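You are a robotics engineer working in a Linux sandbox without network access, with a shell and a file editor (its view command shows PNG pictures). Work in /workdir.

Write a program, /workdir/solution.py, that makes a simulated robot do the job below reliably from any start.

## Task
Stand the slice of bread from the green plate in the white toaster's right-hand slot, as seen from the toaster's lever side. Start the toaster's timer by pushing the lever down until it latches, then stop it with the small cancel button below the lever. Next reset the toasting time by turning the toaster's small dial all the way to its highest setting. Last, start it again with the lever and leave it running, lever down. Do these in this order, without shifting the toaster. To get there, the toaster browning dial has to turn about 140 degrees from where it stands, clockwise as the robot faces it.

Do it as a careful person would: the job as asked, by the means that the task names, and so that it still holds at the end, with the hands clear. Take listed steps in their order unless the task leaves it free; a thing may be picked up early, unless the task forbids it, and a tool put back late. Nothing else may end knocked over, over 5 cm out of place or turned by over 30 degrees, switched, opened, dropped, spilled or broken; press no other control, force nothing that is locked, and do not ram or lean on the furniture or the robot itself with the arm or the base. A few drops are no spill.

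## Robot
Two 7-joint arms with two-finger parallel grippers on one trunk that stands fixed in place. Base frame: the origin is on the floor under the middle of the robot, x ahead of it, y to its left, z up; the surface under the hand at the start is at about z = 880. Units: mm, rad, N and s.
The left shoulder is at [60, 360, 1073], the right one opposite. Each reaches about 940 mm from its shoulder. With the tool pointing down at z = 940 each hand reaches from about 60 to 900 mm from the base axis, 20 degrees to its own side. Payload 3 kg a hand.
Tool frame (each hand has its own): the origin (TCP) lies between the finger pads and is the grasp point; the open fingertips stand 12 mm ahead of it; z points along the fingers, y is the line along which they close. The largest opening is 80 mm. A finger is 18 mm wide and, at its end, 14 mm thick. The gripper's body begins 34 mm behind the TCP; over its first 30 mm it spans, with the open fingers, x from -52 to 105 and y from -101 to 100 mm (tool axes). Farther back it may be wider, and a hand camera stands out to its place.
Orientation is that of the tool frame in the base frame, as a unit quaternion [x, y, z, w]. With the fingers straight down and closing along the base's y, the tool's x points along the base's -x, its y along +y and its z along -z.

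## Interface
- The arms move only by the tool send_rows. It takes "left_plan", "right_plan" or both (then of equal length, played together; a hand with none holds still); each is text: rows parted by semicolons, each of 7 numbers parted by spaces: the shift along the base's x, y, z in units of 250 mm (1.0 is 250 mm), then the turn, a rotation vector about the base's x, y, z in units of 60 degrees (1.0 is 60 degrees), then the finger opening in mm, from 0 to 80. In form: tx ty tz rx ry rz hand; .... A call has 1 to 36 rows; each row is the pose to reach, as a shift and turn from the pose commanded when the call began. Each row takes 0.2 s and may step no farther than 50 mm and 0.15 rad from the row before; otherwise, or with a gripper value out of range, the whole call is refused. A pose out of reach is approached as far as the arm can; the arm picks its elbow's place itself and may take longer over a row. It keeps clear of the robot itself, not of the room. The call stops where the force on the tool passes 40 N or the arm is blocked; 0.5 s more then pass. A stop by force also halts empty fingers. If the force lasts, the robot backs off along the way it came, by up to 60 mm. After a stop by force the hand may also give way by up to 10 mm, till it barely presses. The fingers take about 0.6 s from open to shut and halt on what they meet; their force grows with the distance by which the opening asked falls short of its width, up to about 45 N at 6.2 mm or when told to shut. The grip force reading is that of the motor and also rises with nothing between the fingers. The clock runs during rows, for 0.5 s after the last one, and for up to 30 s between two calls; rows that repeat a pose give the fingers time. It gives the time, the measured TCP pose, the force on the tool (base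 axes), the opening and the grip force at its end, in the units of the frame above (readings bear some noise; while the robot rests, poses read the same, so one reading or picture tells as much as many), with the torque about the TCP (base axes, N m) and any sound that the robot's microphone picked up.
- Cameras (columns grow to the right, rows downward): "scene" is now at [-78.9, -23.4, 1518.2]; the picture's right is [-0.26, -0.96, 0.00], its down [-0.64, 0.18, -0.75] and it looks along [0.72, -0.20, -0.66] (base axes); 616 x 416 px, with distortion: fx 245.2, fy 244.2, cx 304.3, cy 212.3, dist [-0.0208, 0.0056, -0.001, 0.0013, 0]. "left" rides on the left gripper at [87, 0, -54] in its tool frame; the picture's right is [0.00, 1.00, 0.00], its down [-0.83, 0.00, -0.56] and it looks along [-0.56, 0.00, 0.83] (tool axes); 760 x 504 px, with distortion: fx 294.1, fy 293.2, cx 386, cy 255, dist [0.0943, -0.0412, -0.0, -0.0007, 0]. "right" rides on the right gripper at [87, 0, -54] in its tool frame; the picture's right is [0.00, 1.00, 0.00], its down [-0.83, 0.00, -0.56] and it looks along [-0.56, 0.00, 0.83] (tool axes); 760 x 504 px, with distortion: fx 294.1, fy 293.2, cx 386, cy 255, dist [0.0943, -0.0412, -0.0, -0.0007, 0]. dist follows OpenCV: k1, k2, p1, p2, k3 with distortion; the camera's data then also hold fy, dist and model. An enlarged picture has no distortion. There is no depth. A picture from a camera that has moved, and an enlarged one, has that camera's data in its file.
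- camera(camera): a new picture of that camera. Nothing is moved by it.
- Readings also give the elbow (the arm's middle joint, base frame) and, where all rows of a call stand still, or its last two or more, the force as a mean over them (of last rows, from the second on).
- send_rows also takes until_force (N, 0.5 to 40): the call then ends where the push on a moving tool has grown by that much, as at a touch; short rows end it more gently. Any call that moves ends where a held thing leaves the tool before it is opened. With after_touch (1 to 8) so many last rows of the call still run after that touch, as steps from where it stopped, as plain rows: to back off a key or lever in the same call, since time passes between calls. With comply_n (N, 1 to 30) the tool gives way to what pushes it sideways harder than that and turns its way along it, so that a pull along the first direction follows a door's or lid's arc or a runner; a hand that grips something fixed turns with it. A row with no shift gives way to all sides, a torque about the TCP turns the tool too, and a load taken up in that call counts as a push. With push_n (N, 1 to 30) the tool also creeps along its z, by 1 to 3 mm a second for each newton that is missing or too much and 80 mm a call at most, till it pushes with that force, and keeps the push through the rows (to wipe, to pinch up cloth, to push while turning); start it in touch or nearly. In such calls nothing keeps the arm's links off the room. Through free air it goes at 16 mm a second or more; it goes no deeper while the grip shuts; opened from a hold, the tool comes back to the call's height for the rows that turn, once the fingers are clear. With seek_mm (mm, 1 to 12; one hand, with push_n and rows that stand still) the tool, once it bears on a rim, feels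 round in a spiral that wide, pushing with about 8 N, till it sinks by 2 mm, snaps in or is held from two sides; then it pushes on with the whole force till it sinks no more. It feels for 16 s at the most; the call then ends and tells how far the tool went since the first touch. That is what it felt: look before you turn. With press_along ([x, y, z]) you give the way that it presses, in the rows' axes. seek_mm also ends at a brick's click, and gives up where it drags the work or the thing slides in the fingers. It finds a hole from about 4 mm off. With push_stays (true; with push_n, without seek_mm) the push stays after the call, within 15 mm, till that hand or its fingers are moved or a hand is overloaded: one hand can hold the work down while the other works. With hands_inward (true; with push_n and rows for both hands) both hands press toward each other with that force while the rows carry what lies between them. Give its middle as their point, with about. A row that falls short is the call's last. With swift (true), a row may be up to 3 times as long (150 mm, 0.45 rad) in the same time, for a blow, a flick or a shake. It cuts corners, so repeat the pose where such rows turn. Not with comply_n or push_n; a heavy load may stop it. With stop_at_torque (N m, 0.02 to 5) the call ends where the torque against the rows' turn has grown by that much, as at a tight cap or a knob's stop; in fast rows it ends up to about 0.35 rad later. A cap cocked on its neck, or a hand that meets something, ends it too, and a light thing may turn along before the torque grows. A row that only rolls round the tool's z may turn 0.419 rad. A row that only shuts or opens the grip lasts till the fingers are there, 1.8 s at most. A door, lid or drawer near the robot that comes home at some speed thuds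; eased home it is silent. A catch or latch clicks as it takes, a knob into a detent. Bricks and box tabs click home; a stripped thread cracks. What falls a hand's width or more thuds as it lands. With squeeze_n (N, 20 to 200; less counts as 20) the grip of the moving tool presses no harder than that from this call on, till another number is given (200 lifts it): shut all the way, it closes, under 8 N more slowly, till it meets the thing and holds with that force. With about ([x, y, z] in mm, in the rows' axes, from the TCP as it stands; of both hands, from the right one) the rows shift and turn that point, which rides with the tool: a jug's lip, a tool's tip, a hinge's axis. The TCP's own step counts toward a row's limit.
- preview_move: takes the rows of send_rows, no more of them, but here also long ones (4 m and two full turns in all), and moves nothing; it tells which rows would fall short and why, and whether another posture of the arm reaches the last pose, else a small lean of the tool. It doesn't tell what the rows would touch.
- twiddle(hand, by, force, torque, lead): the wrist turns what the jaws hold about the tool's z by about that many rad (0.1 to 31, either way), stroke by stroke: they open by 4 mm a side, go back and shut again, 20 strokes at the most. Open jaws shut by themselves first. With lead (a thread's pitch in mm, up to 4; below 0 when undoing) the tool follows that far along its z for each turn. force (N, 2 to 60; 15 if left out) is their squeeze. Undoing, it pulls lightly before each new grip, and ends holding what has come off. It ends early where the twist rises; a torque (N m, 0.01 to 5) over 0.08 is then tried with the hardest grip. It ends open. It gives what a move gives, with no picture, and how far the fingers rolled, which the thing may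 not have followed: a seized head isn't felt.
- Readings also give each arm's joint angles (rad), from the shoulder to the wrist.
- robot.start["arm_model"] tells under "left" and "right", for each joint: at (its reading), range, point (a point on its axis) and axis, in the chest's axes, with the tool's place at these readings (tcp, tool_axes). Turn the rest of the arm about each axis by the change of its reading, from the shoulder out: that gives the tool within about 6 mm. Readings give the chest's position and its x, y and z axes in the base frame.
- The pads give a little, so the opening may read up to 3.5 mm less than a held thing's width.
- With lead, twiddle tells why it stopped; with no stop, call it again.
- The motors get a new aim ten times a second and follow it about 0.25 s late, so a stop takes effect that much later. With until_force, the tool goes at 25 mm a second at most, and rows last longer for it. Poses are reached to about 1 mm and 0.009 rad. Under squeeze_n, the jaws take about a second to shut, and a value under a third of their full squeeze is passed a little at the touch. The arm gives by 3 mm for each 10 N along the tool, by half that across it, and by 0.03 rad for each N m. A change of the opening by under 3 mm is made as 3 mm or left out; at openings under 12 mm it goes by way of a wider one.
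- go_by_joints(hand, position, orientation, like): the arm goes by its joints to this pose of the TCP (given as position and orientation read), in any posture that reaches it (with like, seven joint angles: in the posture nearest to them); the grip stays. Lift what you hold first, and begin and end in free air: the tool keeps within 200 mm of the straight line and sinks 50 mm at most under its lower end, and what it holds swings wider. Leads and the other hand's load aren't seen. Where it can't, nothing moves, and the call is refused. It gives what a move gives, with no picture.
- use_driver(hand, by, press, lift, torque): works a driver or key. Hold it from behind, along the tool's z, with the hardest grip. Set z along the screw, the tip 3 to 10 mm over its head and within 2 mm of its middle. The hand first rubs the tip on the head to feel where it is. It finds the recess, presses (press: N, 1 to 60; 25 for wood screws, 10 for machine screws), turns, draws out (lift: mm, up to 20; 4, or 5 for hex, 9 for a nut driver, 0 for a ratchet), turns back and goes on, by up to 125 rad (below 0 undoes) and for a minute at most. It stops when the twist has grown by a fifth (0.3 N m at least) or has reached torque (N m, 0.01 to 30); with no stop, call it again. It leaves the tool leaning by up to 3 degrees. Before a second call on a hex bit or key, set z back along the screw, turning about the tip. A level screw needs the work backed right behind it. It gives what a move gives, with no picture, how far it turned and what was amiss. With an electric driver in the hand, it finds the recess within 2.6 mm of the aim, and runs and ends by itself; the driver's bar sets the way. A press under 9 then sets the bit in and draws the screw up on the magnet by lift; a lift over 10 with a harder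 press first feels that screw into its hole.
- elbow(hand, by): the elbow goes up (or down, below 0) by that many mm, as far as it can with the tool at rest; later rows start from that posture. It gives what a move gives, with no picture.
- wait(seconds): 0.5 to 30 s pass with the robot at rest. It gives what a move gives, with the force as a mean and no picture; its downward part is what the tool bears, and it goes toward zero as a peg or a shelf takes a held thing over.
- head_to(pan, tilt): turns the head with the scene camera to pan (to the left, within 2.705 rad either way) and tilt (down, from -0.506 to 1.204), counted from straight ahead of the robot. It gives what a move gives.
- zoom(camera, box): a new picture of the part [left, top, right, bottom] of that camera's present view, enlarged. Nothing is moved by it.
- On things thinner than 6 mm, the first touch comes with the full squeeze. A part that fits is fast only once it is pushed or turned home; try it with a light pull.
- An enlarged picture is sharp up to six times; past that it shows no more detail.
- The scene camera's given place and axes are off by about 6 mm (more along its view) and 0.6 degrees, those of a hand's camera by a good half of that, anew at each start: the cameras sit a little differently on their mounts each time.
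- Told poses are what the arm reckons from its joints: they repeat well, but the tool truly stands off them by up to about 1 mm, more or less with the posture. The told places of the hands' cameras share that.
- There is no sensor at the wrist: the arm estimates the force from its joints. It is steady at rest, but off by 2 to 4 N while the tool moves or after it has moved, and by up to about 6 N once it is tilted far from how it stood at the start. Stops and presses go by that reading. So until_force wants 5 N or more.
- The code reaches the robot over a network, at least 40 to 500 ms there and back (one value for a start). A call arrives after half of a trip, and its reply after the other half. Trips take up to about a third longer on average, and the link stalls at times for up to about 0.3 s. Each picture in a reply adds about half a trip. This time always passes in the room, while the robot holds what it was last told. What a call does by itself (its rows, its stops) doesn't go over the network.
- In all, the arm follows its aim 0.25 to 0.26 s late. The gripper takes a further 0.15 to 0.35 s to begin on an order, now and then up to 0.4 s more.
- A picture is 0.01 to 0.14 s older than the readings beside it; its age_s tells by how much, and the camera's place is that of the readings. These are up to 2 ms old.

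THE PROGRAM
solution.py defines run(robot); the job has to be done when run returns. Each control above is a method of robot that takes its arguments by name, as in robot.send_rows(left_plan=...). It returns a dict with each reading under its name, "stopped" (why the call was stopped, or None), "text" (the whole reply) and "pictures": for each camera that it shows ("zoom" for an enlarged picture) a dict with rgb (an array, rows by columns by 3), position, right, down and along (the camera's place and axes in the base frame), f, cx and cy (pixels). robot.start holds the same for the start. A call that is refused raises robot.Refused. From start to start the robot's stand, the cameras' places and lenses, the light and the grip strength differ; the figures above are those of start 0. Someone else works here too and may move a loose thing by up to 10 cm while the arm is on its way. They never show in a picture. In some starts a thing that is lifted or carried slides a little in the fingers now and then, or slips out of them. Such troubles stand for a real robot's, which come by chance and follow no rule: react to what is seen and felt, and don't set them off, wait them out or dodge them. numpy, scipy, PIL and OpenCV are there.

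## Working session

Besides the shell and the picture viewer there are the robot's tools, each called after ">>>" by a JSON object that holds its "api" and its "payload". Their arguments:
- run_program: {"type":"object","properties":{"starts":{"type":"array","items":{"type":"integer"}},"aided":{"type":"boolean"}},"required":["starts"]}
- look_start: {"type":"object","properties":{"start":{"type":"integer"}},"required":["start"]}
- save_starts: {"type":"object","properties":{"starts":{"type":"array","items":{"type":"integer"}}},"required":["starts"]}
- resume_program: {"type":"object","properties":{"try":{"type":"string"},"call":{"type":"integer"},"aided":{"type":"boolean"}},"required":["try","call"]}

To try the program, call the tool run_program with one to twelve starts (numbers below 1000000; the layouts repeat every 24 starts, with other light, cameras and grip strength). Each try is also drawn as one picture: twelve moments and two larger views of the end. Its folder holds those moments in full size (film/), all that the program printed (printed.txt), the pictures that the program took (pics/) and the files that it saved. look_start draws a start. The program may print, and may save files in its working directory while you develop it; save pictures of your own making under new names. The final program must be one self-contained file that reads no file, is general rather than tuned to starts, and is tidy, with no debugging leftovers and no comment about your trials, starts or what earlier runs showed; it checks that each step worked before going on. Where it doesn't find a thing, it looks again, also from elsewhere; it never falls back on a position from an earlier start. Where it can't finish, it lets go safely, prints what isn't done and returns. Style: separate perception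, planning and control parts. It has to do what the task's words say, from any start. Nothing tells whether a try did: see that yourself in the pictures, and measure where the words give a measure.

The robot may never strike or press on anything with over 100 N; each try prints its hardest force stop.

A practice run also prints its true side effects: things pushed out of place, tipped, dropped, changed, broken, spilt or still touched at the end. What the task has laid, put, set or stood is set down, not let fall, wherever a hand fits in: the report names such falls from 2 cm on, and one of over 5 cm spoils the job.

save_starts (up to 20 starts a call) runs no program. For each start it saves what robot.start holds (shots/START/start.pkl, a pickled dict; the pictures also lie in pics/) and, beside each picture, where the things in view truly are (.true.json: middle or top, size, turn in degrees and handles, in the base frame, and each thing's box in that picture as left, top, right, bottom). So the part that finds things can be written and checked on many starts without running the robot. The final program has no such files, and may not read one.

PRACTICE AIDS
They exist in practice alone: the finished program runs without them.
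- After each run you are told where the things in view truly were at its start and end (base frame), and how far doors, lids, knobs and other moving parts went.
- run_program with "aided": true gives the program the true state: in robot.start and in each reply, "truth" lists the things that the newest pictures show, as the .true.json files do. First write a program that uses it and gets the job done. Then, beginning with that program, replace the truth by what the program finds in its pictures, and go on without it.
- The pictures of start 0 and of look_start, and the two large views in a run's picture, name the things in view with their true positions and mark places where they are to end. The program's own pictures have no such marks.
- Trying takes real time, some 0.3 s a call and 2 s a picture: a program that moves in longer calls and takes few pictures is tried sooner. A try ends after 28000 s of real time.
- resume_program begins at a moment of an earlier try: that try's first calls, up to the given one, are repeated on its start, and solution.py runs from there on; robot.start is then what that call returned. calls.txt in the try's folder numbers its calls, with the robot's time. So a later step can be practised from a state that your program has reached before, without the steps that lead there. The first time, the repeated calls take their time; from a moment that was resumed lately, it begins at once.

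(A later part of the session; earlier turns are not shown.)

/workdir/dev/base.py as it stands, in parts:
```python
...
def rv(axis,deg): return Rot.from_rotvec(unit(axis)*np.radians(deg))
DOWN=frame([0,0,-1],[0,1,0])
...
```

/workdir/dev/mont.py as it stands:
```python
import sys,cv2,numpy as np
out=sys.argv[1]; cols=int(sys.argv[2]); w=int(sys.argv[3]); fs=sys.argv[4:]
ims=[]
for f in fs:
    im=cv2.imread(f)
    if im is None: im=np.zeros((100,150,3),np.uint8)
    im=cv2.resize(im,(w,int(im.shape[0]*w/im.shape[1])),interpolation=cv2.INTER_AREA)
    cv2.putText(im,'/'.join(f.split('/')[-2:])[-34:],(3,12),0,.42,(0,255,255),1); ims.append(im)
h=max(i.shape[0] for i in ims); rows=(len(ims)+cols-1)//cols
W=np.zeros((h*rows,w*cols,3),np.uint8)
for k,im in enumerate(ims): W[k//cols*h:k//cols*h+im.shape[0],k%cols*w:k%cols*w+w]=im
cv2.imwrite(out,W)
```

>>> {"api": "run_program", "payload": {"starts": [1,2,3,4,5,6,7,8,9,10], "aided": true}}

```text
start 1: the program ran to its end; ended at 59 s after 31 calls; force stops 2, the hardest at 45 N; side effects: none; picture: runs/010_start1/film.png
truly, at the start (base frame, mm): slice of bread middle [516.0, -59.0, 898.0]; toaster lever middle [771.0, 110.0, 1006.0], slid to -0.0 (shut 0.0, open 76.0); toaster cancel button middle [665.0, 140.0, 918.0], slid to -0.0 (shut 0.0, open 2.0); toaster browning dial middle [661.0, 80.0, 918.0], turned to 100.0 degrees (shut 0.0, open 250.0); little oven temperature dial middle [632.0, 319.0, 1072.0], turned to -0.0 degrees (shut 0.0, open 270.0); little oven timer dial middle [632.0, 319.0, 974.0], turned to 0.0 degrees (shut 0.0, open 270.0); thyme drawer middle [941.0, -214.0, 1332.0], slid to -0.0 (shut 0.0, open 105.0); bay drawer middle [941.0, -114.0, 1332.0], slid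 to -0.0 (shut 0.0, open 105.0); nigella drawer middle [941.0, -214.0, 1432.0], slid to 0.0 (shut 0.0, open 105.0); fenugreek drawer middle [941.0, -114.0, 1432.0], slid to 0.0 (shut 0.0, open 105.0); milk feeding bottle middle [630.0, -250.0, 939.0], turned -90.0 degrees; clove drawer middle [941.0, -14.0, 1332.0], slid to -0.0 (shut 0.0, open 105.0); yoghurt maker cover middle [840.0, -160.0, 994.0], turned -90.0 degrees; little oven door middle [647.0, 539.0, 1023.0], turned to -0.0 degrees (shut 0.0, open 88.0); yoghurt milk glass middle [675.0, -169.0, 911.0], turned 90.0 degrees; rosebud drawer middle [941.0, -14.0, 1432.0], slid to 0.0 (shut 0.0, open 105.0)
truly, at the end (base frame, mm): slice of bread middle [769.0, 40.0, 1073.0]; toaster lever middle [771.0, 110.0, 1006.0], slid to -0.0 (shut 0.0, open 76.0); toaster cancel button middle [665.0, 140.0, 918.0], slid to -0.0 (shut 0.0, open 2.0); toaster browning dial middle [661.0, 80.0, 918.0], turned to 100.0 degrees (shut 0.0, open 250.0); toaster middle [802.0, 110.0, 975.0], turned -90.0 degrees; saffron drawer middle [941.0, 86.0, 1332.0], slid to -0.0 (shut 0.0, open 105.0); little oven temperature dial middle [632.0, 319.0, 1072.0], turned to -0.0 degrees (shut 0.0, open 270.0); milk feeding bottle middle [630.0, -250.0, 939.0], turned -90.0 degrees; clove drawer middle [941.0, -14.0, 1332.0], slid to -0.0 (shut 0.0, open 105.0); painted plate middle [515.0, -60.0, 892.0], turned 90.0 degrees; yoghurt maker cover middle [840.0, -160.0, 994.0], turned -90.0 degrees; yoghurt milk glass middle [675.0, -169.0, 911.0], turned 90.0 degrees; lamb cube middle [520.0, -338.0, 902.0], turned 110.0 degrees; toaster cord middle [964.0, 209.0, 977.0]; little oven timer dial middle [632.0, 319.0, 974.0], turned to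 0.0 degrees (shut 0.0, open 270.0); lamb cube middle [480.0, -360.0, 902.0], turned 130.0 degrees
truly, parts that move: toaster lever slides from 0 (shut) to 76 (open) mm: -0 at the start, -0 to -0 on the way, -0 at the end; toaster cancel button slides from 0 (shut) to 2 (open) mm: -0 at the start, -0 to -0 on the way, -0 at the end; toaster browning dial turns from 0 (shut) to 250 (open) degrees: 100 at the start, 100 to 100 on the way, 100 at the end; little oven temperature dial turns from 0 (shut) to 270 (open) degrees: -0 at the start, -0 to -0 on the way, -0 at the end; little oven timer dial turns from 0 (shut) to 270 (open) degrees: 0 at the start, 0 to 0 on the way, 0 at the end; thyme drawer slides from 0 (shut) to 105 (open) mm: -0 at the start, -0 to -0 on the way, -0 at the end; bay drawer slides from 0 (shut) to 105 (open) mm: -0 at the start, -0 to -0 on the way, -0 at the end; nigella drawer slides from 0 (shut) to 105 (open) mm: 0 at the start, 0 to 0 on the way, 0 at the end
[ -8.   1. -72.][ -51.  -84. -138.][-210. -103. -135.][769.0, 40.0, 1073.0]

start 2: the program ran to its end; ended at 55 s after 31 calls; force stops 0; side effects: none; picture: runs/010_start2/film.png
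truly, at the start (base frame, mm): slice of bread middle [516.0, -110.0, 898.0]; toaster lever middle [771.0, 60.0, 1006.0], slid to -0.0 (shut 0.0, open 76.0); toaster cancel button middle [665.0, 90.0, 918.0], slid to -0.0 (shut 0.0, open 2.0); toaster browning dial middle [662.0, 30.0, 918.0], turned to 100.0 degrees (shut 0.0, open 250.0); little oven temperature dial middle [633.0, 269.0, 1072.0], turned to -0.0 degrees (shut 0.0, open 270.0); little oven timer dial middle [633.0, 269.0, 974.0], turned to 0.0 degrees (shut 0.0, open 270.0); little oven door middle [647.0, 489.0, 1023.0], turned to -0.0 degrees (shut 0.0, open 88.0); painted plate middle [515.0, -110.0, 892.0], turned 90.0 degrees; milk feeding bottle middle [630.0, -300.0, 939.0], turned -90.0 degrees
truly, at the end (base frame, mm): slice of bread middle [785.0, 32.0, 1055.0]; toaster lever middle [771.0, 60.0, 1006.0], slid to -0.0 (shut 0.0, open 76.0); toaster cancel button middle [665.0, 90.0, 918.0], slid to -0.0 (shut 0.0, open 2.0); toaster browning dial middle [662.0, 30.0, 918.0], turned to 100.0 degrees (shut 0.0, open 250.0); toaster middle [802.0, 60.0, 975.0], turned -90.0 degrees; milk feeding bottle middle [630.0, -300.0, 939.0], turned -90.0 degrees; saffron drawer middle [941.0, 36.0, 1332.0], slid to -0.0 (shut 0.0, open 105.0); little oven temperature dial middle [633.0, 269.0, 1072.0], turned to -0.0 degrees (shut 0.0, open 270.0); clove drawer middle [941.0, -64.0, 1332.0], slid to -0.0 (shut 0.0, open 105.0); lamb cube middle [520.0, -388.0, 902.0], turned 110.0 degrees; lamb cube middle [520.0, -432.0, 902.0], turned 90.0 degrees; lamb cube middle [480.0, -410.0, 902.0], turned 130.0 degrees; yoghurt maker cover middle [840.0, -210.0, 994.0], turned -90.0 degrees; yoghurt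 milk glass middle [675.0, -219.0, 911.0], turned 90.0 degrees; painted plate middle [505.0, -410.0, 892.0], turned 90.0 degrees; toaster cord middle [964.0, 159.0, 977.0]
truly, parts that move: toaster lever slides from 0 (shut) to 76 (open) mm: -0 at the start, -0 to -0 on the way, -0 at the end; toaster cancel button slides from 0 (shut) to 2 (open) mm: -0 at the start, -0 to -0 on the way, -0 at the end; toaster browning dial turns from 0 (shut) to 250 (open) degrees: 100 at the start, 100 to 100 on the way, 100 at the end; little oven temperature dial turns from 0 (shut) to 270 (open) degrees: -0 at the start, -0 to -0 on the way, -0 at the end; little oven timer dial turns from 0 (shut) to 270 (open) degrees: 0 at the start, 0 to 0 on the way, 0 at the end; little oven door turns from 0 (shut) to 88 (open) degrees: -0 at the start, -0 to -0 on the way, -0 at the end; yoghurt maker button slides from 0 (shut) to 3 (open) mm: -0 at the start, -0 to -0 on the way, -0 at the end; bottle warmer button slides from 0 (shut) to 3 (open) mm: -0 at the start, -0 to -0 on the way, -0 at the end
[  2.   0. -53.][  2.   3. -53.][  1.   2. -53.][785.0, 32.0, 1055.0]

start 3: the program ran to its end; ended at 44 s after 31 calls; force stops 0; side effects: none; picture: runs/010_start3/film.png
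truly, at the start (base frame, mm): slice of bread middle [566.0, -109.0, 898.0]; toaster lever middle [821.0, 60.0, 1006.0], slid to -0.0 (shut 0.0, open 76.0); toaster cancel button middle [715.0, 90.0, 918.0], slid to -0.0 (shut 0.0, open 2.0); toaster browning dial middle [712.0, 30.0, 918.0], turned to 100.0 degrees (shut 0.0, open 250.0); little oven temperature dial middle [683.0, 269.0, 1072.0], turned to -0.0 degrees (shut 0.0, open 270.0); little oven timer dial middle [683.0, 269.0, 974.0], turned to 0.0 degrees (shut 0.0, open 270.0); little oven door middle [697.0, 489.0, 1023.0], turned to -0.0 degrees (shut 0.0, open 88.0); milk feeding bottle middle [680.0, -300.0, 939.0], turned -90.0 degrees; lamb cube middle [570.0, -388.0, 902.0], turned 110.0 degrees; painted plate middle [565.0, -110.0, 892.0], turned 90.0 degrees; lamb cube middle [530.0, -410.0, 902.0], turned 130.0 degrees; yoghurt milk glass middle [725.0, -219.0, 911.0], turned 90.0 degrees; lamb cube middle [570.0, -432.0, 902.0], turned 90.0 degrees; painted plate middle [555.0, -410.0, 892.0], turned 90.0 degrees; yoghurt maker cover middle [890.0, -210.0, 994.0], turned -90.0 degrees; yoghurt maker button middle [791.0, -210.0, 896.0], slid to -0.0 (shut 0.0, open 3.0)
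truly, at the end (base frame, mm): slice of bread middle [834.0, 31.0, 1055.0]; toaster lever middle [821.0, 60.0, 1006.0], slid to -0.0 (shut 0.0, open 76.0); toaster cancel button middle [715.0, 90.0, 918.0], slid to -0.0 (shut 0.0, open 2.0); toaster browning dial middle [712.0, 30.0, 918.0], turned to 100.0 degrees (shut 0.0, open 250.0); toaster middle [852.0, 60.0, 975.0], turned -90.0 degrees; milk feeding bottle middle [680.0, -300.0, 939.0], turned -90.0 degrees; saffron drawer middle [991.0, 36.0, 1332.0], slid to -0.0 (shut 0.0, open 105.0); little oven temperature dial middle [683.0, 269.0, 1072.0], turned to -0.0 degrees (shut 0.0, open 270.0); clove drawer middle [991.0, -64.0, 1332.0], slid to -0.0 (shut 0.0, open 105.0); lamb cube middle [570.0, -388.0, 902.0], turned 110.0 degrees; lamb cube middle [570.0, -432.0, 902.0], turned 90.0 degrees; lamb cube middle [530.0, -410.0, 902.0], turned 130.0 degrees; yoghurt milk glass middle [725.0, -219.0, 911.0], turned 90.0 degrees; yoghurt maker cover middle [890.0, -210.0, 994.0], turned -90.0 degrees; painted plate middle [555.0, -410.0, 892.0], turned 90.0 degrees; toaster cord middle [1014.0, 159.0, 977.0]
truly, parts that move: toaster lever slides from 0 (shut) to 76 (open) mm: -0 at the start, -0 to -0 on the way, -0 at the end; toaster cancel button slides from 0 (shut) to 2 (open) mm: -0 at the start, -0 to -0 on the way, -0 at the end; toaster browning dial turns from 0 (shut) to 250 (open) degrees: 100 at the start, 100 to 100 on the way, 100 at the end; little oven temperature dial turns from 0 (shut) to 270 (open) degrees: -0 at the start, -0 to -0 on the way, -0 at the end; little oven timer dial turns from 0 (shut) to 270 (open) degrees: 0 at the start, 0 to 0 on the way, 0 at the end; little oven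 door turns from 0 (shut) to 88 (open) degrees: -0 at the start, -0 to -0 on the way, -0 at the end; yoghurt maker button slides from 0 (shut) to 3 (open) mm: -0 at the start, -0 to -0 on the way, -0 at the end; bottle warmer button slides from 0 (shut) to 3 (open) mm: -0 at the start, -0 to -0 on the way, -0 at the end
[  0.  -3. -51.][  0.  -4. -52.][  1.   0. -52.][834.0, 31.0, 1055.0]

start 4: the program ran to its end; ended at 46 s after 31 calls; force stops 0; side effects: none; picture: runs/010_start4/film.png
truly, at the start (base frame, mm): slice of bread middle [516.0, -60.0, 898.0]; toaster lever middle [771.0, 110.0, 1006.0], slid to -0.0 (shut 0.0, open 76.0); toaster cancel button middle [665.0, 140.0, 918.0], slid to -0.0 (shut 0.0, open 2.0); toaster browning dial middle [662.0, 80.0, 918.0], turned to 100.0 degrees (shut 0.0, open 250.0); little oven temperature dial middle [633.0, 319.0, 1072.0], turned to -0.0 degrees (shut 0.0, open 270.0); little oven timer dial middle [633.0, 319.0, 974.0], turned to 0.0 degrees (shut 0.0, open 270.0); little oven door middle [647.0, 539.0, 1023.0], turned to -0.0 degrees (shut 0.0, open 88.0); toaster middle [802.0, 110.0, 975.0], turned -90.0 degrees; thyme drawer middle [941.0, -214.0, 1332.0], slid to -0.0 (shut 0.0, open 105.0); milk feeding bottle middle [630.0, -250.0, 939.0], turned -90.0 degrees; saffron drawer middle [941.0, 86.0, 1332.0], slid to -0.0 (shut 0.0, open 105.0); bay drawer middle [941.0, -114.0, 1332.0], slid to -0.0 (shut 0.0, open 105.0); lamb cube middle [520.0, -338.0, 902.0], turned 110.0 degrees; yoghurt milk glass middle [675.0, -169.0, 911.0], turned 90.0 degrees; yoghurt maker cover middle [840.0, -160.0, 994.0], turned -90.0 degrees; lamb cube middle [480.0, -360.0, 902.0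], turned 130.0 degrees
truly, at the end (base frame, mm): slice of bread middle [785.0, 81.0, 1055.0]; toaster lever middle [771.0, 110.0, 1006.0], slid to -0.0 (shut 0.0, open 76.0); toaster cancel button middle [665.0, 140.0, 918.0], slid to -0.0 (shut 0.0, open 2.0); toaster browning dial middle [662.0, 80.0, 918.0], turned to 100.0 degrees (shut 0.0, open 250.0); toaster middle [802.0, 110.0, 975.0], turned -90.0 degrees; milk feeding bottle middle [630.0, -250.0, 939.0], turned -90.0 degrees; saffron drawer middle [941.0, 86.0, 1332.0], slid to -0.0 (shut 0.0, open 105.0); little oven temperature dial middle [633.0, 319.0, 1072.0], turned to -0.0 degrees (shut 0.0, open 270.0); clove drawer middle [941.0, -14.0, 1332.0], slid to -0.0 (shut 0.0, open 105.0); lamb cube middle [520.0, -338.0, 902.0], turned 110.0 degrees; lamb cube middle [520.0, -382.0, 902.0], turned 90.0 degrees; lamb cube middle [480.0, -360.0, 902.0], turned 130.0 degrees; yoghurt milk glass middle [675.0, -169.0, 911.0], turned 90.0 degrees; yoghurt maker cover middle [840.0, -160.0, 994.0], turned -90.0 degrees; painted plate middle [505.0, -360.0, 892.0], turned 90.0 degrees; toaster cord middle [964.0, 209.0, 977.0]
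truly, parts that move: toaster lever slides from 0 (shut) to 76 (open) mm: -0 at the start, -0 to -0 on the way, -0 at the end; toaster cancel button slides from 0 (shut) to 2 (open) mm: -0 at the start, -0 to -0 on the way, -0 at the end; toaster browning dial turns from 0 (shut) to 250 (open) degrees: 100 at the start, 100 to 100 on the way, 100 at the end; little oven temperature dial turns from 0 (shut) to 270 (open) degrees: -0 at the start, -0 to -0 on the way, -0 at the end; little oven timer dial turns from 0 (shut) to 270 (open) degrees: 0 at the start, 0 to 0 on the way, 0 at the end; little oven door turns from 0 (shut) to 88 (open) degrees: -0 at the start, -0 to -0 on the way, -0 at the end; thyme drawer slides from 0 (shut) to 105 (open) mm: -0 at the start, -0 to -0 on the way, -0 at the end; saffron drawer slides from 0 (shut) to 105 (open) mm: -0 at the start, -0 to -0 on the way, -0 at the end
[  1.   0. -52.][  2.  -1. -53.][  1.   3. -52.][785.0, 81.0, 1055.0]

start 5: the program ran to its end; ended at 50 s after 31 calls; force stops 2, the hardest at 40 N; side effects: none; picture: runs/010_start5/film.png
truly, at the start (base frame, mm): slice of bread middle [516.0, -109.0, 898.0]; toaster lever middle [771.0, 60.0, 1006.0], slid to -0.0 (shut 0.0, open 76.0); toaster cancel button middle [665.0, 90.0, 918.0], slid to -0.0 (shut 0.0, open 2.0); toaster browning dial middle [662.0, 30.0, 918.0], turned to 100.0 degrees (shut 0.0, open 250.0); little oven temperature dial middle [633.0, 269.0, 1072.0], turned to -0.0 degrees (shut 0.0, open 270.0); little oven timer dial middle [633.0, 269.0, 974.0], turned to 0.0 degrees (shut 0.0, open 270.0); milk feeding bottle middle [630.0, -300.0, 939.0], turned -90.0 degrees; little oven door middle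 [647.0, 489.0, 1023.0], turned to -0.0 degrees (shut 0.0, open 88.0); yoghurt milk glass middle [675.0, -219.0, 911.0], turned 90.0 degrees; lamb cube middle [520.0, -388.0, 902.0], turned 110.0 degrees; painted plate middle [515.0, -110.0, 892.0], turned 90.0 degrees; lamb cube middle [480.0, -410.0, 902.0], turned 130.0 degrees; lamb cube middle [520.0, -432.0, 902.0], turned 90.0 degrees; yoghurt maker cover middle [840.0, -210.0, 994.0], turned -90.0 degrees; painted plate middle [505.0, -410.0, 892.0], turned 90.0 degrees; yoghurt maker button middle [741.0, -210.0, 896.0], slid to -0.0 (shut 0.0, open 3.0)
truly, at the end (base frame, mm): slice of bread middle [769.0, -11.0, 1073.0]; toaster lever middle [771.0, 60.0, 1006.0], slid to -0.0 (shut 0.0, open 76.0); toaster cancel button middle [665.0, 90.0, 918.0], slid to -0.0 (shut 0.0, open 2.0); toaster browning dial middle [662.0, 30.0, 918.0], turned to 100.0 degrees (shut 0.0, open 250.0); toaster middle [802.0, 60.0, 975.0], turned -90.0 degrees; saffron drawer middle [941.0, 36.0, 1332.0], slid to -0.0 (shut 0.0, open 105.0); milk feeding bottle middle [630.0, -300.0, 939.0], turned -90.0 degrees; little oven temperature dial middle [633.0, 269.0, 1072.0], turned to -0.0 degrees (shut 0.0, open 270.0); clove drawer middle [941.0, -64.0, 1332.0], slid to -0.0 (shut 0.0, open 105.0); painted plate middle [515.0, -110.0, 892.0], turned 90.0 degrees; yoghurt maker cover middle [840.0, -210.0, 994.0], turned -90.0 degrees; yoghurt milk glass middle [675.0, -219.0, 911.0], turned 90.0 degrees; lamb cube middle [520.0, -388.0, 902.0], turned 110.0 degrees; toaster cord middle [964.0, 159.0, 977.0]; little oven timer dial middle [633.0, 269.0, 974.0], turned to 0.0 degrees (shut 0.0, open 270.0); lamb cube middle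 [480.0, -410.0, 902.0], turned 130.0 degrees
truly, parts that move: toaster lever slides from 0 (shut) to 76 (open) mm: -0 at the start, -0 to -0 on the way, -0 at the end; toaster cancel button slides from 0 (shut) to 2 (open) mm: -0 at the start, -0 to -0 on the way, -0 at the end; toaster browning dial turns from 0 (shut) to 250 (open) degrees: 100 at the start, 100 to 100 on the way, 100 at the end; little oven temperature dial turns from 0 (shut) to 270 (open) degrees: -0 at the start, -0 to -0 on the way, -0 at the end; little oven timer dial turns from 0 (shut) to 270 (open) degrees: 0 at the start, 0 to 0 on the way, 0 at the end; little oven door turns from 0 (shut) to 88 (open) degrees: -0 at the start, -0 to -0 on the way, -0 at the end; yoghurt maker button slides from 0 (shut) to 3 (open) mm: -0 at the start, -0 to -0 on the way, -0 at the end; saffron drawer slides from 0 (shut) to 105 (open) mm: -0 at the start, -0 to -0 on the way, -0 at the end
[ -6.   1. -70.][ -49.  -84. -137.][-217. -107. -137.][769.0, -11.0, 1073.0]

start 6: the program ran to its end; ended at 44 s after 31 calls; force stops 0; side effects: none; picture: runs/010_start6/film.png
truly, at the start (base frame, mm): slice of bread middle [566.0, -110.0, 898.0]; toaster lever middle [821.0, 60.0, 1006.0], slid to -0.0 (shut 0.0, open 76.0); toaster cancel button middle [715.0, 90.0, 918.0], slid to -0.0 (shut 0.0, open 2.0); toaster browning dial middle [712.0, 30.0, 918.0], turned to 100.0 degrees (shut 0.0, open 250.0); little oven temperature dial middle [683.0, 269.0, 1072.0], turned to -0.0 degrees (shut 0.0, open 270.0); little oven timer dial middle [683.0, 269.0, 974.0], turned to 0.0 degrees (shut 0.0, open 270.0); little oven door middle [697.0, 489.0, 1023.0], turned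 to -0.0 degrees (shut 0.0, open 88.0); milk feeding bottle middle [680.0, -300.0, 939.0], turned -90.0 degrees; lamb cube middle [570.0, -388.0, 902.0], turned 110.0 degrees; yoghurt milk glass middle [725.0, -219.0, 911.0], turned 90.0 degrees; thyme drawer middle [991.0, -264.0, 1332.0], slid to -0.0 (shut 0.0, open 105.0); toaster middle [852.0, 60.0, 975.0], turned -90.0 degrees; lamb cube middle [530.0, -410.0, 902.0], turned 130.0 degrees; yoghurt maker cover middle [890.0, -210.0, 994.0], turned -90.0 degrees; lamb cube middle [570.0, -432.0, 902.0], turned 90.0 degrees; fennel drawer middle [991.0, -364.0, 1332.0], slid to -0.0 (shut 0.0, open 105.0)
truly, at the end (base frame, mm): slice of bread middle [835.0, 33.0, 1055.0]; toaster lever middle [821.0, 60.0, 1006.0], slid to -0.0 (shut 0.0, open 76.0); toaster cancel button middle [715.0, 90.0, 918.0], slid to -0.0 (shut 0.0, open 2.0); toaster browning dial middle [712.0, 30.0, 918.0], turned to 100.0 degrees (shut 0.0, open 250.0); toaster middle [852.0, 60.0, 975.0], turned -90.0 degrees; milk feeding bottle middle [680.0, -300.0, 939.0], turned -90.0 degrees; saffron drawer middle [991.0, 36.0, 1332.0], slid to -0.0 (shut 0.0, open 105.0); little oven temperature dial middle [683.0, 269.0, 1072.0], turned to -0.0 degrees (shut 0.0, open 270.0); clove drawer middle [991.0, -64.0, 1332.0], slid to -0.0 (shut 0.0, open 105.0); lamb cube middle [570.0, -388.0, 902.0], turned 110.0 degrees; lamb cube middle [570.0, -432.0, 902.0], turned 90.0 degrees; lamb cube middle [530.0, -410.0, 902.0], turned 130.0 degrees; yoghurt milk glass middle [725.0, -219.0, 911.0], turned 90.0 degrees; yoghurt maker cover middle [890.0, -210.0, 994.0], turned -90.0 degrees; painted plate middle [555.0, -410.0, 892.0], turned 90.0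 degrees; toaster cord middle [1014.0, 159.0, 977.0]
truly, parts that move: toaster lever slides from 0 (shut) to 76 (open) mm: -0 at the start, -0 to -0 on the way, -0 at the end; toaster cancel button slides from 0 (shut) to 2 (open) mm: -0 at the start, -0 to -0 on the way, -0 at the end; toaster browning dial turns from 0 (shut) to 250 (open) degrees: 100 at the start, 100 to 100 on the way, 100 at the end; little oven temperature dial turns from 0 (shut) to 270 (open) degrees: -0 at the start, -0 to -0 on the way, -0 at the end; little oven timer dial turns from 0 (shut) to 270 (open) degrees: 0 at the start, 0 to 0 on the way, 0 at the end; little oven door turns from 0 (shut) to 88 (open) degrees: -0 at the start, -0 to -0 on the way, -0 at the end; thyme drawer slides from 0 (shut) to 105 (open) mm: -0 at the start, -0 to -0 on the way, -0 at the end; fennel drawer slides from 0 (shut) to 105 (open) mm: -0 at the start, -0 to -0 on the way, -0 at the end
[  1.   0. -51.][  2.  -3. -52.][  2.  -1. -52.][835.0, 33.0, 1055.0]

start 7: the program ran to its end; ended at 55 s after 31 calls; force stops 0; side effects: none; picture: runs/010_start7/film.png
truly, at the start (base frame, mm): slice of bread middle [516.0, -59.0, 898.0]; toaster lever middle [771.0, 110.0, 1006.0], slid to -0.0 (shut 0.0, open 76.0); toaster cancel button middle [665.0, 140.0, 918.0], slid to -0.0 (shut 0.0, open 2.0); toaster browning dial middle [661.0, 80.0, 918.0], turned to 100.0 degrees (shut 0.0, open 250.0); little oven temperature dial middle [632.0, 319.0, 1072.0], turned to -0.0 degrees (shut 0.0, open 270.0); milk feeding bottle middle [630.0, -250.0, 939.0], turned -90.0 degrees; yoghurt maker cover middle [840.0, -160.0, 994.0], turned -90.0 degrees; yoghurt milk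 glass middle [675.0, -169.0, 911.0], turned 90.0 degrees; bay drawer middle [941.0, -114.0, 1332.0], slid to -0.0 (shut 0.0, open 105.0); little oven timer dial middle [632.0, 319.0, 974.0], turned to 0.0 degrees (shut 0.0, open 270.0); clove drawer middle [941.0, -14.0, 1332.0], slid to -0.0 (shut 0.0, open 105.0); painted plate middle [515.0, -60.0, 892.0], turned 90.0 degrees; yoghurt maker button middle [741.0, -160.0, 896.0], slid to -0.0 (shut 0.0, open 3.0); fennel drawer middle [941.0, -314.0, 1332.0], slid to -0.0 (shut 0.0, open 105.0); lamb cube middle [520.0, -338.0, 902.0], turned 110.0 degrees; saffron drawer middle [941.0, 86.0, 1332.0], slid to -0.0 (shut 0.0, open 105.0)
truly, at the end (base frame, mm): slice of bread middle [785.0, 81.0, 1055.0]; toaster lever middle [771.0, 110.0, 1006.0], slid to -0.0 (shut 0.0, open 76.0); toaster cancel button middle [665.0, 140.0, 918.0], slid to -0.0 (shut 0.0, open 2.0); toaster browning dial middle [661.0, 80.0, 918.0], turned to 100.0 degrees (shut 0.0, open 250.0); toaster middle [802.0, 110.0, 975.0], turned -90.0 degrees; milk feeding bottle middle [630.0, -250.0, 939.0], turned -90.0 degrees; little oven temperature dial middle [632.0, 319.0, 1072.0], turned to -0.0 degrees (shut 0.0, open 270.0); clove drawer middle [941.0, -14.0, 1332.0], slid to -0.0 (shut 0.0, open 105.0); lamb cube middle [520.0, -338.0, 902.0], turned 110.0 degrees; lamb cube middle [520.0, -382.0, 902.0], turned 90.0 degrees; lamb cube middle [480.0, -360.0, 902.0], turned 130.0 degrees; yoghurt maker cover middle [840.0, -160.0, 994.0], turned -90.0 degrees; yoghurt milk glass middle [675.0, -169.0, 911.0], turned 90.0 degrees; painted plate middle [505.0, -360.0, 892.0], turned 90.0 degrees; toaster cord middle [964.0, 209.0, 977.0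]; little oven timer dial middle [632.0, 319.0, 974.0], turned to 0.0 degrees (shut 0.0, open 270.0)
truly, parts that move: toaster lever slides from 0 (shut) to 76 (open) mm: -0 at the start, -0 to -0 on the way, -0 at the end; toaster cancel button slides from 0 (shut) to 2 (open) mm: -0 at the start, -0 to -0 on the way, -0 at the end; toaster browning dial turns from 0 (shut) to 250 (open) degrees: 100 at the start, 100 to 100 on the way, 100 at the end; little oven temperature dial turns from 0 (shut) to 270 (open) degrees: -0 at the start, -0 to -0 on the way, -0 at the end; bay drawer slides from 0 (shut) to 105 (open) mm: -0 at the start, -0 to -0 on the way, -0 at the end; little oven timer dial turns from 0 (shut) to 270 (open) degrees: 0 at the start, 0 to 0 on the way, 0 at the end; clove drawer slides from 0 (shut) to 105 (open) mm: -0 at the start, -0 to -0 on the way, -0 at the end; yoghurt maker button slides from 0 (shut) to 3 (open) mm: -0 at the start, -0 to -0 on the way, -0 at the end
[  2.   0. -52.][  1.   2. -53.][  2.   0. -53.][785.0, 81.0, 1055.0]

start 8: the program ran to its end; ended at 46 s after 31 calls; force stops 0; side effects: none; picture: runs/010_start8/film.png
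truly, at the start (base frame, mm): slice of bread middle [516.0, -109.0, 898.0]; toaster lever middle [771.0, 60.0, 1006.0], slid to -0.0 (shut 0.0, open 76.0); toaster cancel button middle [665.0, 90.0, 918.0], slid to -0.0 (shut 0.0, open 2.0); toaster browning dial middle [662.0, 30.0, 918.0], turned to 100.0 degrees (shut 0.0, open 250.0); little oven temperature dial middle [633.0, 269.0, 1072.0], turned to -0.0 degrees (shut 0.0, open 270.0); little oven timer dial middle [633.0, 269.0, 974.0], turned to 0.0 degrees (shut 0.0, open 270.0); little oven door middle [647.0, 489.0, 1023.0], turned to -0.0 degrees (shut 0.0, open 88.0); milk feeding bottle middle [630.0, -300.0, 939.0], turned -90.0 degrees; bay drawer middle [941.0, -164.0, 1332.0], slid to -0.0 (shut 0.0, open 105.0); yoghurt milk glass middle [675.0, -219.0, 911.0], turned 90.0 degrees; lamb cube middle [520.0, -388.0, 902.0], turned 110.0 degrees; painted plate middle [515.0, -110.0, 892.0], turned 90.0 degrees
truly, at the end (base frame, mm): slice of bread middle [785.0, 33.0, 1055.0]; toaster lever middle [771.0, 60.0, 1006.0], slid to -0.0 (shut 0.0, open 76.0); toaster cancel button middle [665.0, 90.0, 918.0], slid to -0.0 (shut 0.0, open 2.0); toaster browning dial middle [662.0, 30.0, 918.0], turned to 100.0 degrees (shut 0.0, open 250.0); toaster middle [802.0, 60.0, 975.0], turned -90.0 degrees; milk feeding bottle middle [630.0, -300.0, 939.0], turned -90.0 degrees; saffron drawer middle [941.0, 36.0, 1332.0], slid to -0.0 (shut 0.0, open 105.0); little oven temperature dial middle [633.0, 269.0, 1072.0], turned to -0.0 degrees (shut 0.0, open 270.0); clove drawer middle [941.0, -64.0, 1332.0], slid to -0.0 (shut 0.0, open 105.0); lamb cube middle [520.0, -388.0, 902.0], turned 110.0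 degrees; lamb cube middle [520.0, -432.0, 902.0], turned 90.0 degrees; lamb cube middle [480.0, -410.0, 902.0], turned 130.0 degrees; yoghurt milk glass middle [675.0, -219.0, 911.0], turned 90.0 degrees; yoghurt maker cover middle [840.0, -210.0, 994.0], turned -90.0 degrees; painted plate middle [505.0, -410.0, 892.0], turned 90.0 degrees; toaster cord middle [964.0, 159.0, 977.0]
truly, parts that move: toaster lever slides from 0 (shut) to 76 (open) mm: -0 at the start, -0 to -0 on the way, -0 at the end; toaster cancel button slides from 0 (shut) to 2 (open) mm: -0 at the start, -0 to -0 on the way, -0 at the end; toaster browning dial turns from 0 (shut) to 250 (open) degrees: 100 at the start, 100 to 100 on the way, 100 at the end; little oven temperature dial turns from 0 (shut) to 270 (open) degrees: -0 at the start, -0 to -0 on the way, -0 at the end; little oven timer dial turns from 0 (shut) to 270 (open) degrees: 0 at the start, 0 to 0 on the way, 0 at the end; little oven door turns from 0 (shut) to 88 (open) degrees: -0 at the start, -0 to -0 on the way, -0 at the end; bay drawer slides from 0 (shut) to 105 (open) mm: -0 at the start, -0 to -0 on the way, -0 at the end; yoghurt maker button slides from 0 (shut) to 3 (open) mm: -0 at the start, -0 to -0 on the way, -0 at the end
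[  2.   0. -51.][  2.  -3. -52.][  2.   2. -52.][785.0, 33.0, 1055.0]

start 9: the program ran to its end; ended at 45 s after 31 calls; force stops 0; side effects: none; picture: runs/010_start9/film.png
truly, at the start (base frame, mm): slice of bread middle [516.0, -60.0, 898.0]; toaster lever middle [771.0, 110.0, 1006.0], slid to -0.0 (shut 0.0, open 76.0); toaster cancel button middle [665.0, 140.0, 918.0], slid to -0.0 (shut 0.0, open 2.0); toaster browning dial middle [662.0, 80.0, 918.0], turned to 100.0 degrees (shut 0.0, open 250.0); little oven temperature dial middle [633.0, 319.0, 1072.0], turned to -0.0 degrees (shut 0.0, open 270.0); milk feeding bottle middle [630.0, -250.0, 939.0], turned -90.0 degrees; yoghurt maker cover middle [840.0, -160.0, 994.0], turned -90.0 degrees; thyme drawer middle [941.0, -214.0, 1332.0], slid to -0.0 (shut 0.0, open 105.0); yoghurt milk glass middle [675.0, -169.0, 911.0], turned 90.0 degrees; bay drawer middle [941.0, -114.0, 1332.0], slid to -0.0 (shut 0.0, open 105.0); yoghurt maker button middle [741.0, -160.0, 896.0], slid to -0.0 (shut 0.0, open 3.0); little oven timer dial middle [633.0, 319.0, 974.0], turned to 0.0 degrees (shut 0.0, open 270.0); lamb cube middle [520.0, -338.0, 902.0], turned 110.0 degrees; nigella drawer middle [941.0, -214.0, 1432.0], slid to 0.0 (shut 0.0, open 105.0); lamb cube middle [520.0, -382.0, 902.0], turned 90.0 degrees; fenugreek drawer middle [941.0, -114.0, 1432.0], slid to 0.0 (shut 0.0, open 105.0)
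truly, at the end (base frame, mm): slice of bread middle [783.0, 82.0, 1055.0]; toaster lever middle [771.0, 110.0, 1006.0], slid to -0.0 (shut 0.0, open 76.0); toaster cancel button middle [665.0, 140.0, 918.0], slid to -0.0 (shut 0.0, open 2.0); toaster browning dial middle [662.0, 80.0, 918.0], turned to 100.0 degrees (shut 0.0, open 250.0); toaster middle [802.0, 110.0, 975.0], turned -90.0 degrees; milk feeding bottle middle [630.0, -250.0, 939.0], turned -90.0 degrees; saffron drawer middle [941.0, 86.0, 1332.0], slid to -0.0 (shut 0.0, open 105.0); little oven temperature dial middle [633.0, 319.0, 1072.0], turned to -0.0 degrees (shut 0.0, open 270.0); clove drawer middle [941.0, -14.0, 1332.0], slid to -0.0 (shut 0.0, open 105.0); lamb cube middle [520.0, -338.0, 902.0], turned 110.0 degrees; lamb cube middle [520.0, -382.0, 902.0], turned 90.0 degrees; lamb cube middle [480.0, -360.0, 902.0], turned 130.0 degrees; yoghurt maker cover middle [840.0, -160.0, 994.0], turned -90.0 degrees; yoghurt milk glass middle [675.0, -169.0, 911.0], turned 90.0 degrees; painted plate middle [505.0, -360.0, 892.0], turned 90.0 degrees; toaster cord middle [964.0, 209.0, 977.0]
truly, parts that move: toaster lever slides from 0 (shut) to 76 (open) mm: -0 at the start, -0 to -0 on the way, -0 at the end; toaster cancel button slides from 0 (shut) to 2 (open) mm: -0 at the start, -0 to -0 on the way, -0 at the end; toaster browning dial turns from 0 (shut) to 250 (open) degrees: 100 at the start, 100 to 100 on the way, 100 at the end; little oven temperature dial turns from 0 (shut) to 270 (open) degrees: -0 at the start, -0 to -0 on the way, -0 at the end; thyme drawer slides from 0 (shut) to 105 (open) mm: -0 at the start, -0 to -0 on the way, -0 at the end; bay drawer slides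 from 0 (shut) to 105 (open) mm: -0 at the start, -0 to -0 on the way, -0 at the end; yoghurt maker button slides from 0 (shut) to 3 (open) mm: -0 at the start, -0 to -0 on the way, -0 at the end; little oven timer dial turns from 0 (shut) to 270 (open) degrees: 0 at the start, 0 to 0 on the way, 0 at the end
[  0.  -1. -53.][  1.  -3. -52.][  1.  -2. -53.][783.0, 82.0, 1055.0]

start 10: the program ran to its end; ended at 47 s after 31 calls; force stops 0; side effects: none; picture: runs/010_start10/film.png
truly, at the start (base frame, mm): slice of bread middle [516.0, -109.0, 898.0]; toaster lever middle [771.0, 60.0, 1006.0], slid to -0.0 (shut 0.0, open 76.0); toaster cancel button middle [665.0, 90.0, 918.0], slid to -0.0 (shut 0.0, open 2.0); toaster browning dial middle [662.0, 30.0, 918.0], turned to 100.0 degrees (shut 0.0, open 250.0); little oven temperature dial middle [633.0, 269.0, 1072.0], turned to -0.0 degrees (shut 0.0, open 270.0); little oven timer dial middle [633.0, 269.0, 974.0], turned to 0.0 degrees (shut 0.0, open 270.0); thyme drawer middle [941.0, -264.0, 1332.0], slid to -0.0 (shut 0.0, open 105.0); little oven door middle [647.0, 489.0, 1023.0], turned to -0.0 degrees (shut 0.0, open 88.0); nigella drawer middle [941.0, -264.0, 1432.0], slid to 0.0 (shut 0.0, open 105.0); sage drawer middle [941.0, -364.0, 1432.0], slid to 0.0 (shut 0.0, open 105.0); bay drawer middle [941.0, -164.0, 1332.0], slid to -0.0 (shut 0.0, open 105.0); fenugreek drawer middle [941.0, -164.0, 1432.0], slid to 0.0 (shut 0.0, open 105.0); milk feeding bottle middle [630.0, -300.0, 939.0], turned -90.0 degrees; chilli drawer middle [941.0, -264.0, 1532.0], slid to -0.0 (shut 0.0, open 105.0); yoghurt maker cover middle [840.0, -210.0, 994.0], turned -90.0 degrees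; clove drawer middle [941.0, -64.0, 1332.0], slid to -0.0 (shut 0.0, open 105.0)
truly, at the end (base frame, mm): slice of bread middle [784.0, 32.0, 1055.0]; toaster lever middle [771.0, 60.0, 1006.0], slid to -0.0 (shut 0.0, open 76.0); toaster cancel button middle [665.0, 90.0, 918.0], slid to -0.0 (shut 0.0, open 2.0); toaster browning dial middle [662.0, 30.0, 918.0], turned to 100.0 degrees (shut 0.0, open 250.0); toaster middle [802.0, 60.0, 975.0], turned -90.0 degrees; milk feeding bottle middle [630.0, -300.0, 939.0], turned -90.0 degrees; saffron drawer middle [941.0, 36.0, 1332.0], slid to -0.0 (shut 0.0, open 105.0); little oven temperature dial middle [633.0, 269.0, 1072.0], turned to -0.0 degrees (shut 0.0, open 270.0); clove drawer middle [941.0, -64.0, 1332.0], slid to -0.0 (shut 0.0, open 105.0); lamb cube middle [520.0, -388.0, 902.0], turned 110.0 degrees; lamb cube middle [520.0, -432.0, 902.0], turned 90.0 degrees; lamb cube middle [480.0, -410.0, 902.0], turned 130.0 degrees; yoghurt milk glass middle [675.0, -219.0, 911.0], turned 90.0 degrees; yoghurt maker cover middle [840.0, -210.0, 994.0], turned -90.0 degrees; painted plate middle [505.0, -410.0, 892.0], turned 90.0 degrees; toaster cord middle [964.0, 159.0, 977.0]
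truly, parts that move: toaster lever slides from 0 (shut) to 76 (open) mm: -0 at the start, -0 to -0 on the way, -0 at the end; toaster cancel button slides from 0 (shut) to 2 (open) mm: -0 at the start, -0 to -0 on the way, -0 at the end; toaster browning dial turns from 0 (shut) to 250 (open) degrees: 100 at the start, 100 to 100 on the way, 100 at the end; little oven temperature dial turns from 0 (shut) to 270 (open) degrees: -0 at the start, -0 to -0 on the way, -0 at the end; little oven timer dial turns from 0 (shut) to 270 (open) degrees: 0 at the start, 0 to 0 on the way, 0 at the end; thyme drawer slides from 0 (shut) to 105 (open) mm: -0 at the start, -0 to -0 on the way, -0 at the end; little oven door turns from 0 (shut) to 88 (open) degrees: -0 at the start, -0 to -0 on the way, -0 at the end; nigella drawer slides from 0 (shut) to 105 (open) mm: 0 at the start, 0 to 0 on the way, 0 at the end
[  0.  -1. -52.][  1.   1. -52.][  0.  -1. -52.][784.0, 32.0, 1055.0]
```

```bash
cd /workdir
tail -17 runs/010_start1/log.txt | cut -c1-330; grep joints -A1 runs/010_start*/log.txt | grep -v 'joints\|--'
```

```text
 left t 29.4 p [388.2 -82.4 911.7] cmd [388.2 -82.4 912. ] rerr 0.3 F [0.5, 3.3, 3.7] T [0.39, 0.31, 0.0] w 39.9 0.1 stop None []
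 left t 31.7 p [388.2 -82.3 911.8] cmd [388.2 -82.4 912. ] rerr 0.2 F [0.4, 3.5, 4.0] T [0.4, 0.34, -0.02] w 5.1 3.4 stop None []
TRUTH slice of bread [{'centre': [436.0, -74.0, 906.0], 'corners': [[383.0, -32.0, 910.0], [397.0, -130.0, 913.0], [495.0, -107.0, 902.0], [477.0, -20.0, 901.0]], 'top_z': 919.0}] [([515.0, -60.0, 892.0], 90.0)]
 right t 33.5 p [ 488.7 -170.4 1138.2] cmd [ 566. -259. 1178.] rerr 0.1 F [-2.2, -0.3, -0.4] T [-0.2, -0.3, 0.0] w 24.0 0.0 stop stopped in row 1 (left hand): the held thing left the tool; the commanded pose is now the measured one ['stopped in row 1 (left hand): the held thing left the tool; the commanded pose is now the measur
 left t 39.0 p [ 490.4  -63.9 1019.4] cmd [ 490.6  -64.4 1018.8] rerr 0.3 F [0.7, 0.9, 0.9] T [0.01, -0.07, 0.01] w 4.8 2.3 stop None []
TRUTH slice of bread [{'centre': [491.0, -64.0, 968.0], 'corners': [[475.0, -12.0, 1006.0], [494.0, -119.0, 1005.0], [505.0, -117.0, 1005.0], [486.0, -10.0, 1006.0]], 'top_z': 1030.0}] [([515.0, -60.0, 892.0], 90.0)]
 left t 42.8 p [ 524.8  -56.9 1078.8] cmd [ 536.  -59. 1100.] rerr 16.6 F [-8.7, 11.8, -11.3] T [-1.02, -1.36, -0.62] w 4.8 2.6 stop None ['left hand out of reach, approached as far as the arm can: row 11 (row 11: the arm would meet the other arm; short by 10.0 mm and 0.157 rad)']
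TRUTH slice of bread [{'centre': [528.0, -58.0, 1028.0], 'corners': [[473.0, -48.0, 1063.0], [577.0, -77.0, 1068.0], [580.0, -66.0, 1061.0], [475.0, -38.0, 1063.0]], 'top_z': 1090.0}] [([515.0, -60.0, 892.0], 90.0)]
 left t 45.0 p [ 536.9  -33.7 1103.8] cmd [ 592.   50. 1190.] rerr 15.8 F [-0.6, 1.2, -0.3] T [0.03, 0.05, 0.05] w 4.8 2.4 stop stopped in row 4 (left hand): the force on the tool passed its limit at 45 N (the readings are from after the stop); the commanded pose is now the measured one ['stops so far: 1, the hardest at 45 N', '
TRUTH slice of bread [{'centre': [541.0, -34.0, 1052.0], 'corners': [[484.0, -29.0, 1085.0], [589.0, -53.0, 1093.0], [591.0, -37.0, 1009.0], [486.0, -18.0, 1086.0]], 'top_z': 1114.0}] [([515.0, -60.0, 892.0], 90.0)]
 left t 47.2 p [ 566.4  -21.4 1110.7] cmd [ 782.   82. 1195.] rerr 15.3 F [-0.1, 0.9, 0.5] T [0.0, 0.08, 0.12] w 4.8 2.9 stop stopped in row 4 (left hand): the force on the tool passed its limit at 40 N (the readings are from after the stop); the commanded pose is now the measured one ['stops so far: 2, the hardest at 45 N', 'st
TRUTH slice of bread [{'centre': [572.0, -21.0, 1060.0], 'corners': [[514.0, -15.0, 1092.0], [620.0, -39.0, 1102.0], [622.0, -24.0, 1017.0], [516.0, -4.0, 1092.0]], 'top_z': 1121.0}] [([515.0, -60.0, 892.0], 90.0)]
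 left t 53.6 p [ 781.4   82.5 1104.5] cmd [ 782.   82. 1105.] rerr 0.5 F [0.0, -0.2, 2.1] T [0.04, 0.1, 0.09] w 4.8 2.3 stop None ['stops so far: 2, the hardest at 45 N']
TRUTH slice of bread [{'centre': [769.0, 47.0, 1082.0], 'corners': [[710.0, 14.0, 1079.0], [794.0, -14.0, 1068.0], [828.0, 79.0, 1097.0], [729.0, 98.0, 1095.0]], 'top_z': 1116.0}] [([515.0, -60.0, 892.0], 90.0)]
 left t 56.4 p [ 781.3   82.5 1104.5] cmd [ 782.   82. 1105.] rerr 0.5 F [0.1, 0.1, 2.0] T [0.02, 0.1, 0.06] w 29.7 0.1 stop None ['stops so far: 2, the hardest at 45 N']
 left t 57.8 p [ 740.8   82.7 1159.9] cmd [ 742.   82. 1160.] rerr 0.4 F [0.4, -1.6, 1.3] T [0.27, 0.17, 0.23] w 29.7 0.1 stop None ['stops so far: 2, the hardest at 45 N']
TRUTH slice of bread [{'centre': [769.0, 40.0, 1073.0], 'corners': [[712.0, 1.0, 1073.0], [794.0, -22.0, 1058.0], [829.0, 71.0, 1076.0], [736.0, 98.0, 1073.0]], 'top_z': 1084.0}] [([515.0, -60.0, 892.0], 90.0)]
runs/010_start1/log.txt-[1.119, -0.195, 0.11, 2.738, -2.133, 1.203, 1.091]
runs/010_start10/log.txt-[1.049, -0.066, 0.222, 2.597, -2.091, 1.227, 1.059]
runs/010_start2/log.txt-[1.089, -0.065, 0.185, 2.595, -2.087, 1.229, 1.058]
runs/010_start3/log.txt-[0.993, -0.019, 0.154, 2.532, -2.203, 1.161, 1.08]
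runs/010_start4/log.txt-[1.121, -0.195, 0.106, 2.737, -2.131, 1.203, 1.089]
runs/010_start5/log.txt-[1.037, -0.07, 0.234, 2.597, -2.086, 1.216, 1.056]
runs/010_start6/log.txt-[0.946, -0.019, 0.197, 2.532, -2.21, 1.159, 1.084]
runs/010_start7/log.txt-[1.117, -0.197, 0.11, 2.74, -2.135, 1.204, 1.084]
runs/010_start8/log.txt-[1.073, -0.066, 0.199, 2.595, -2.087, 1.225, 1.058]
runs/010_start9/log.txt-[1.086, -0.194, 0.145, 2.735, -2.126, 1.203, 1.087]
```

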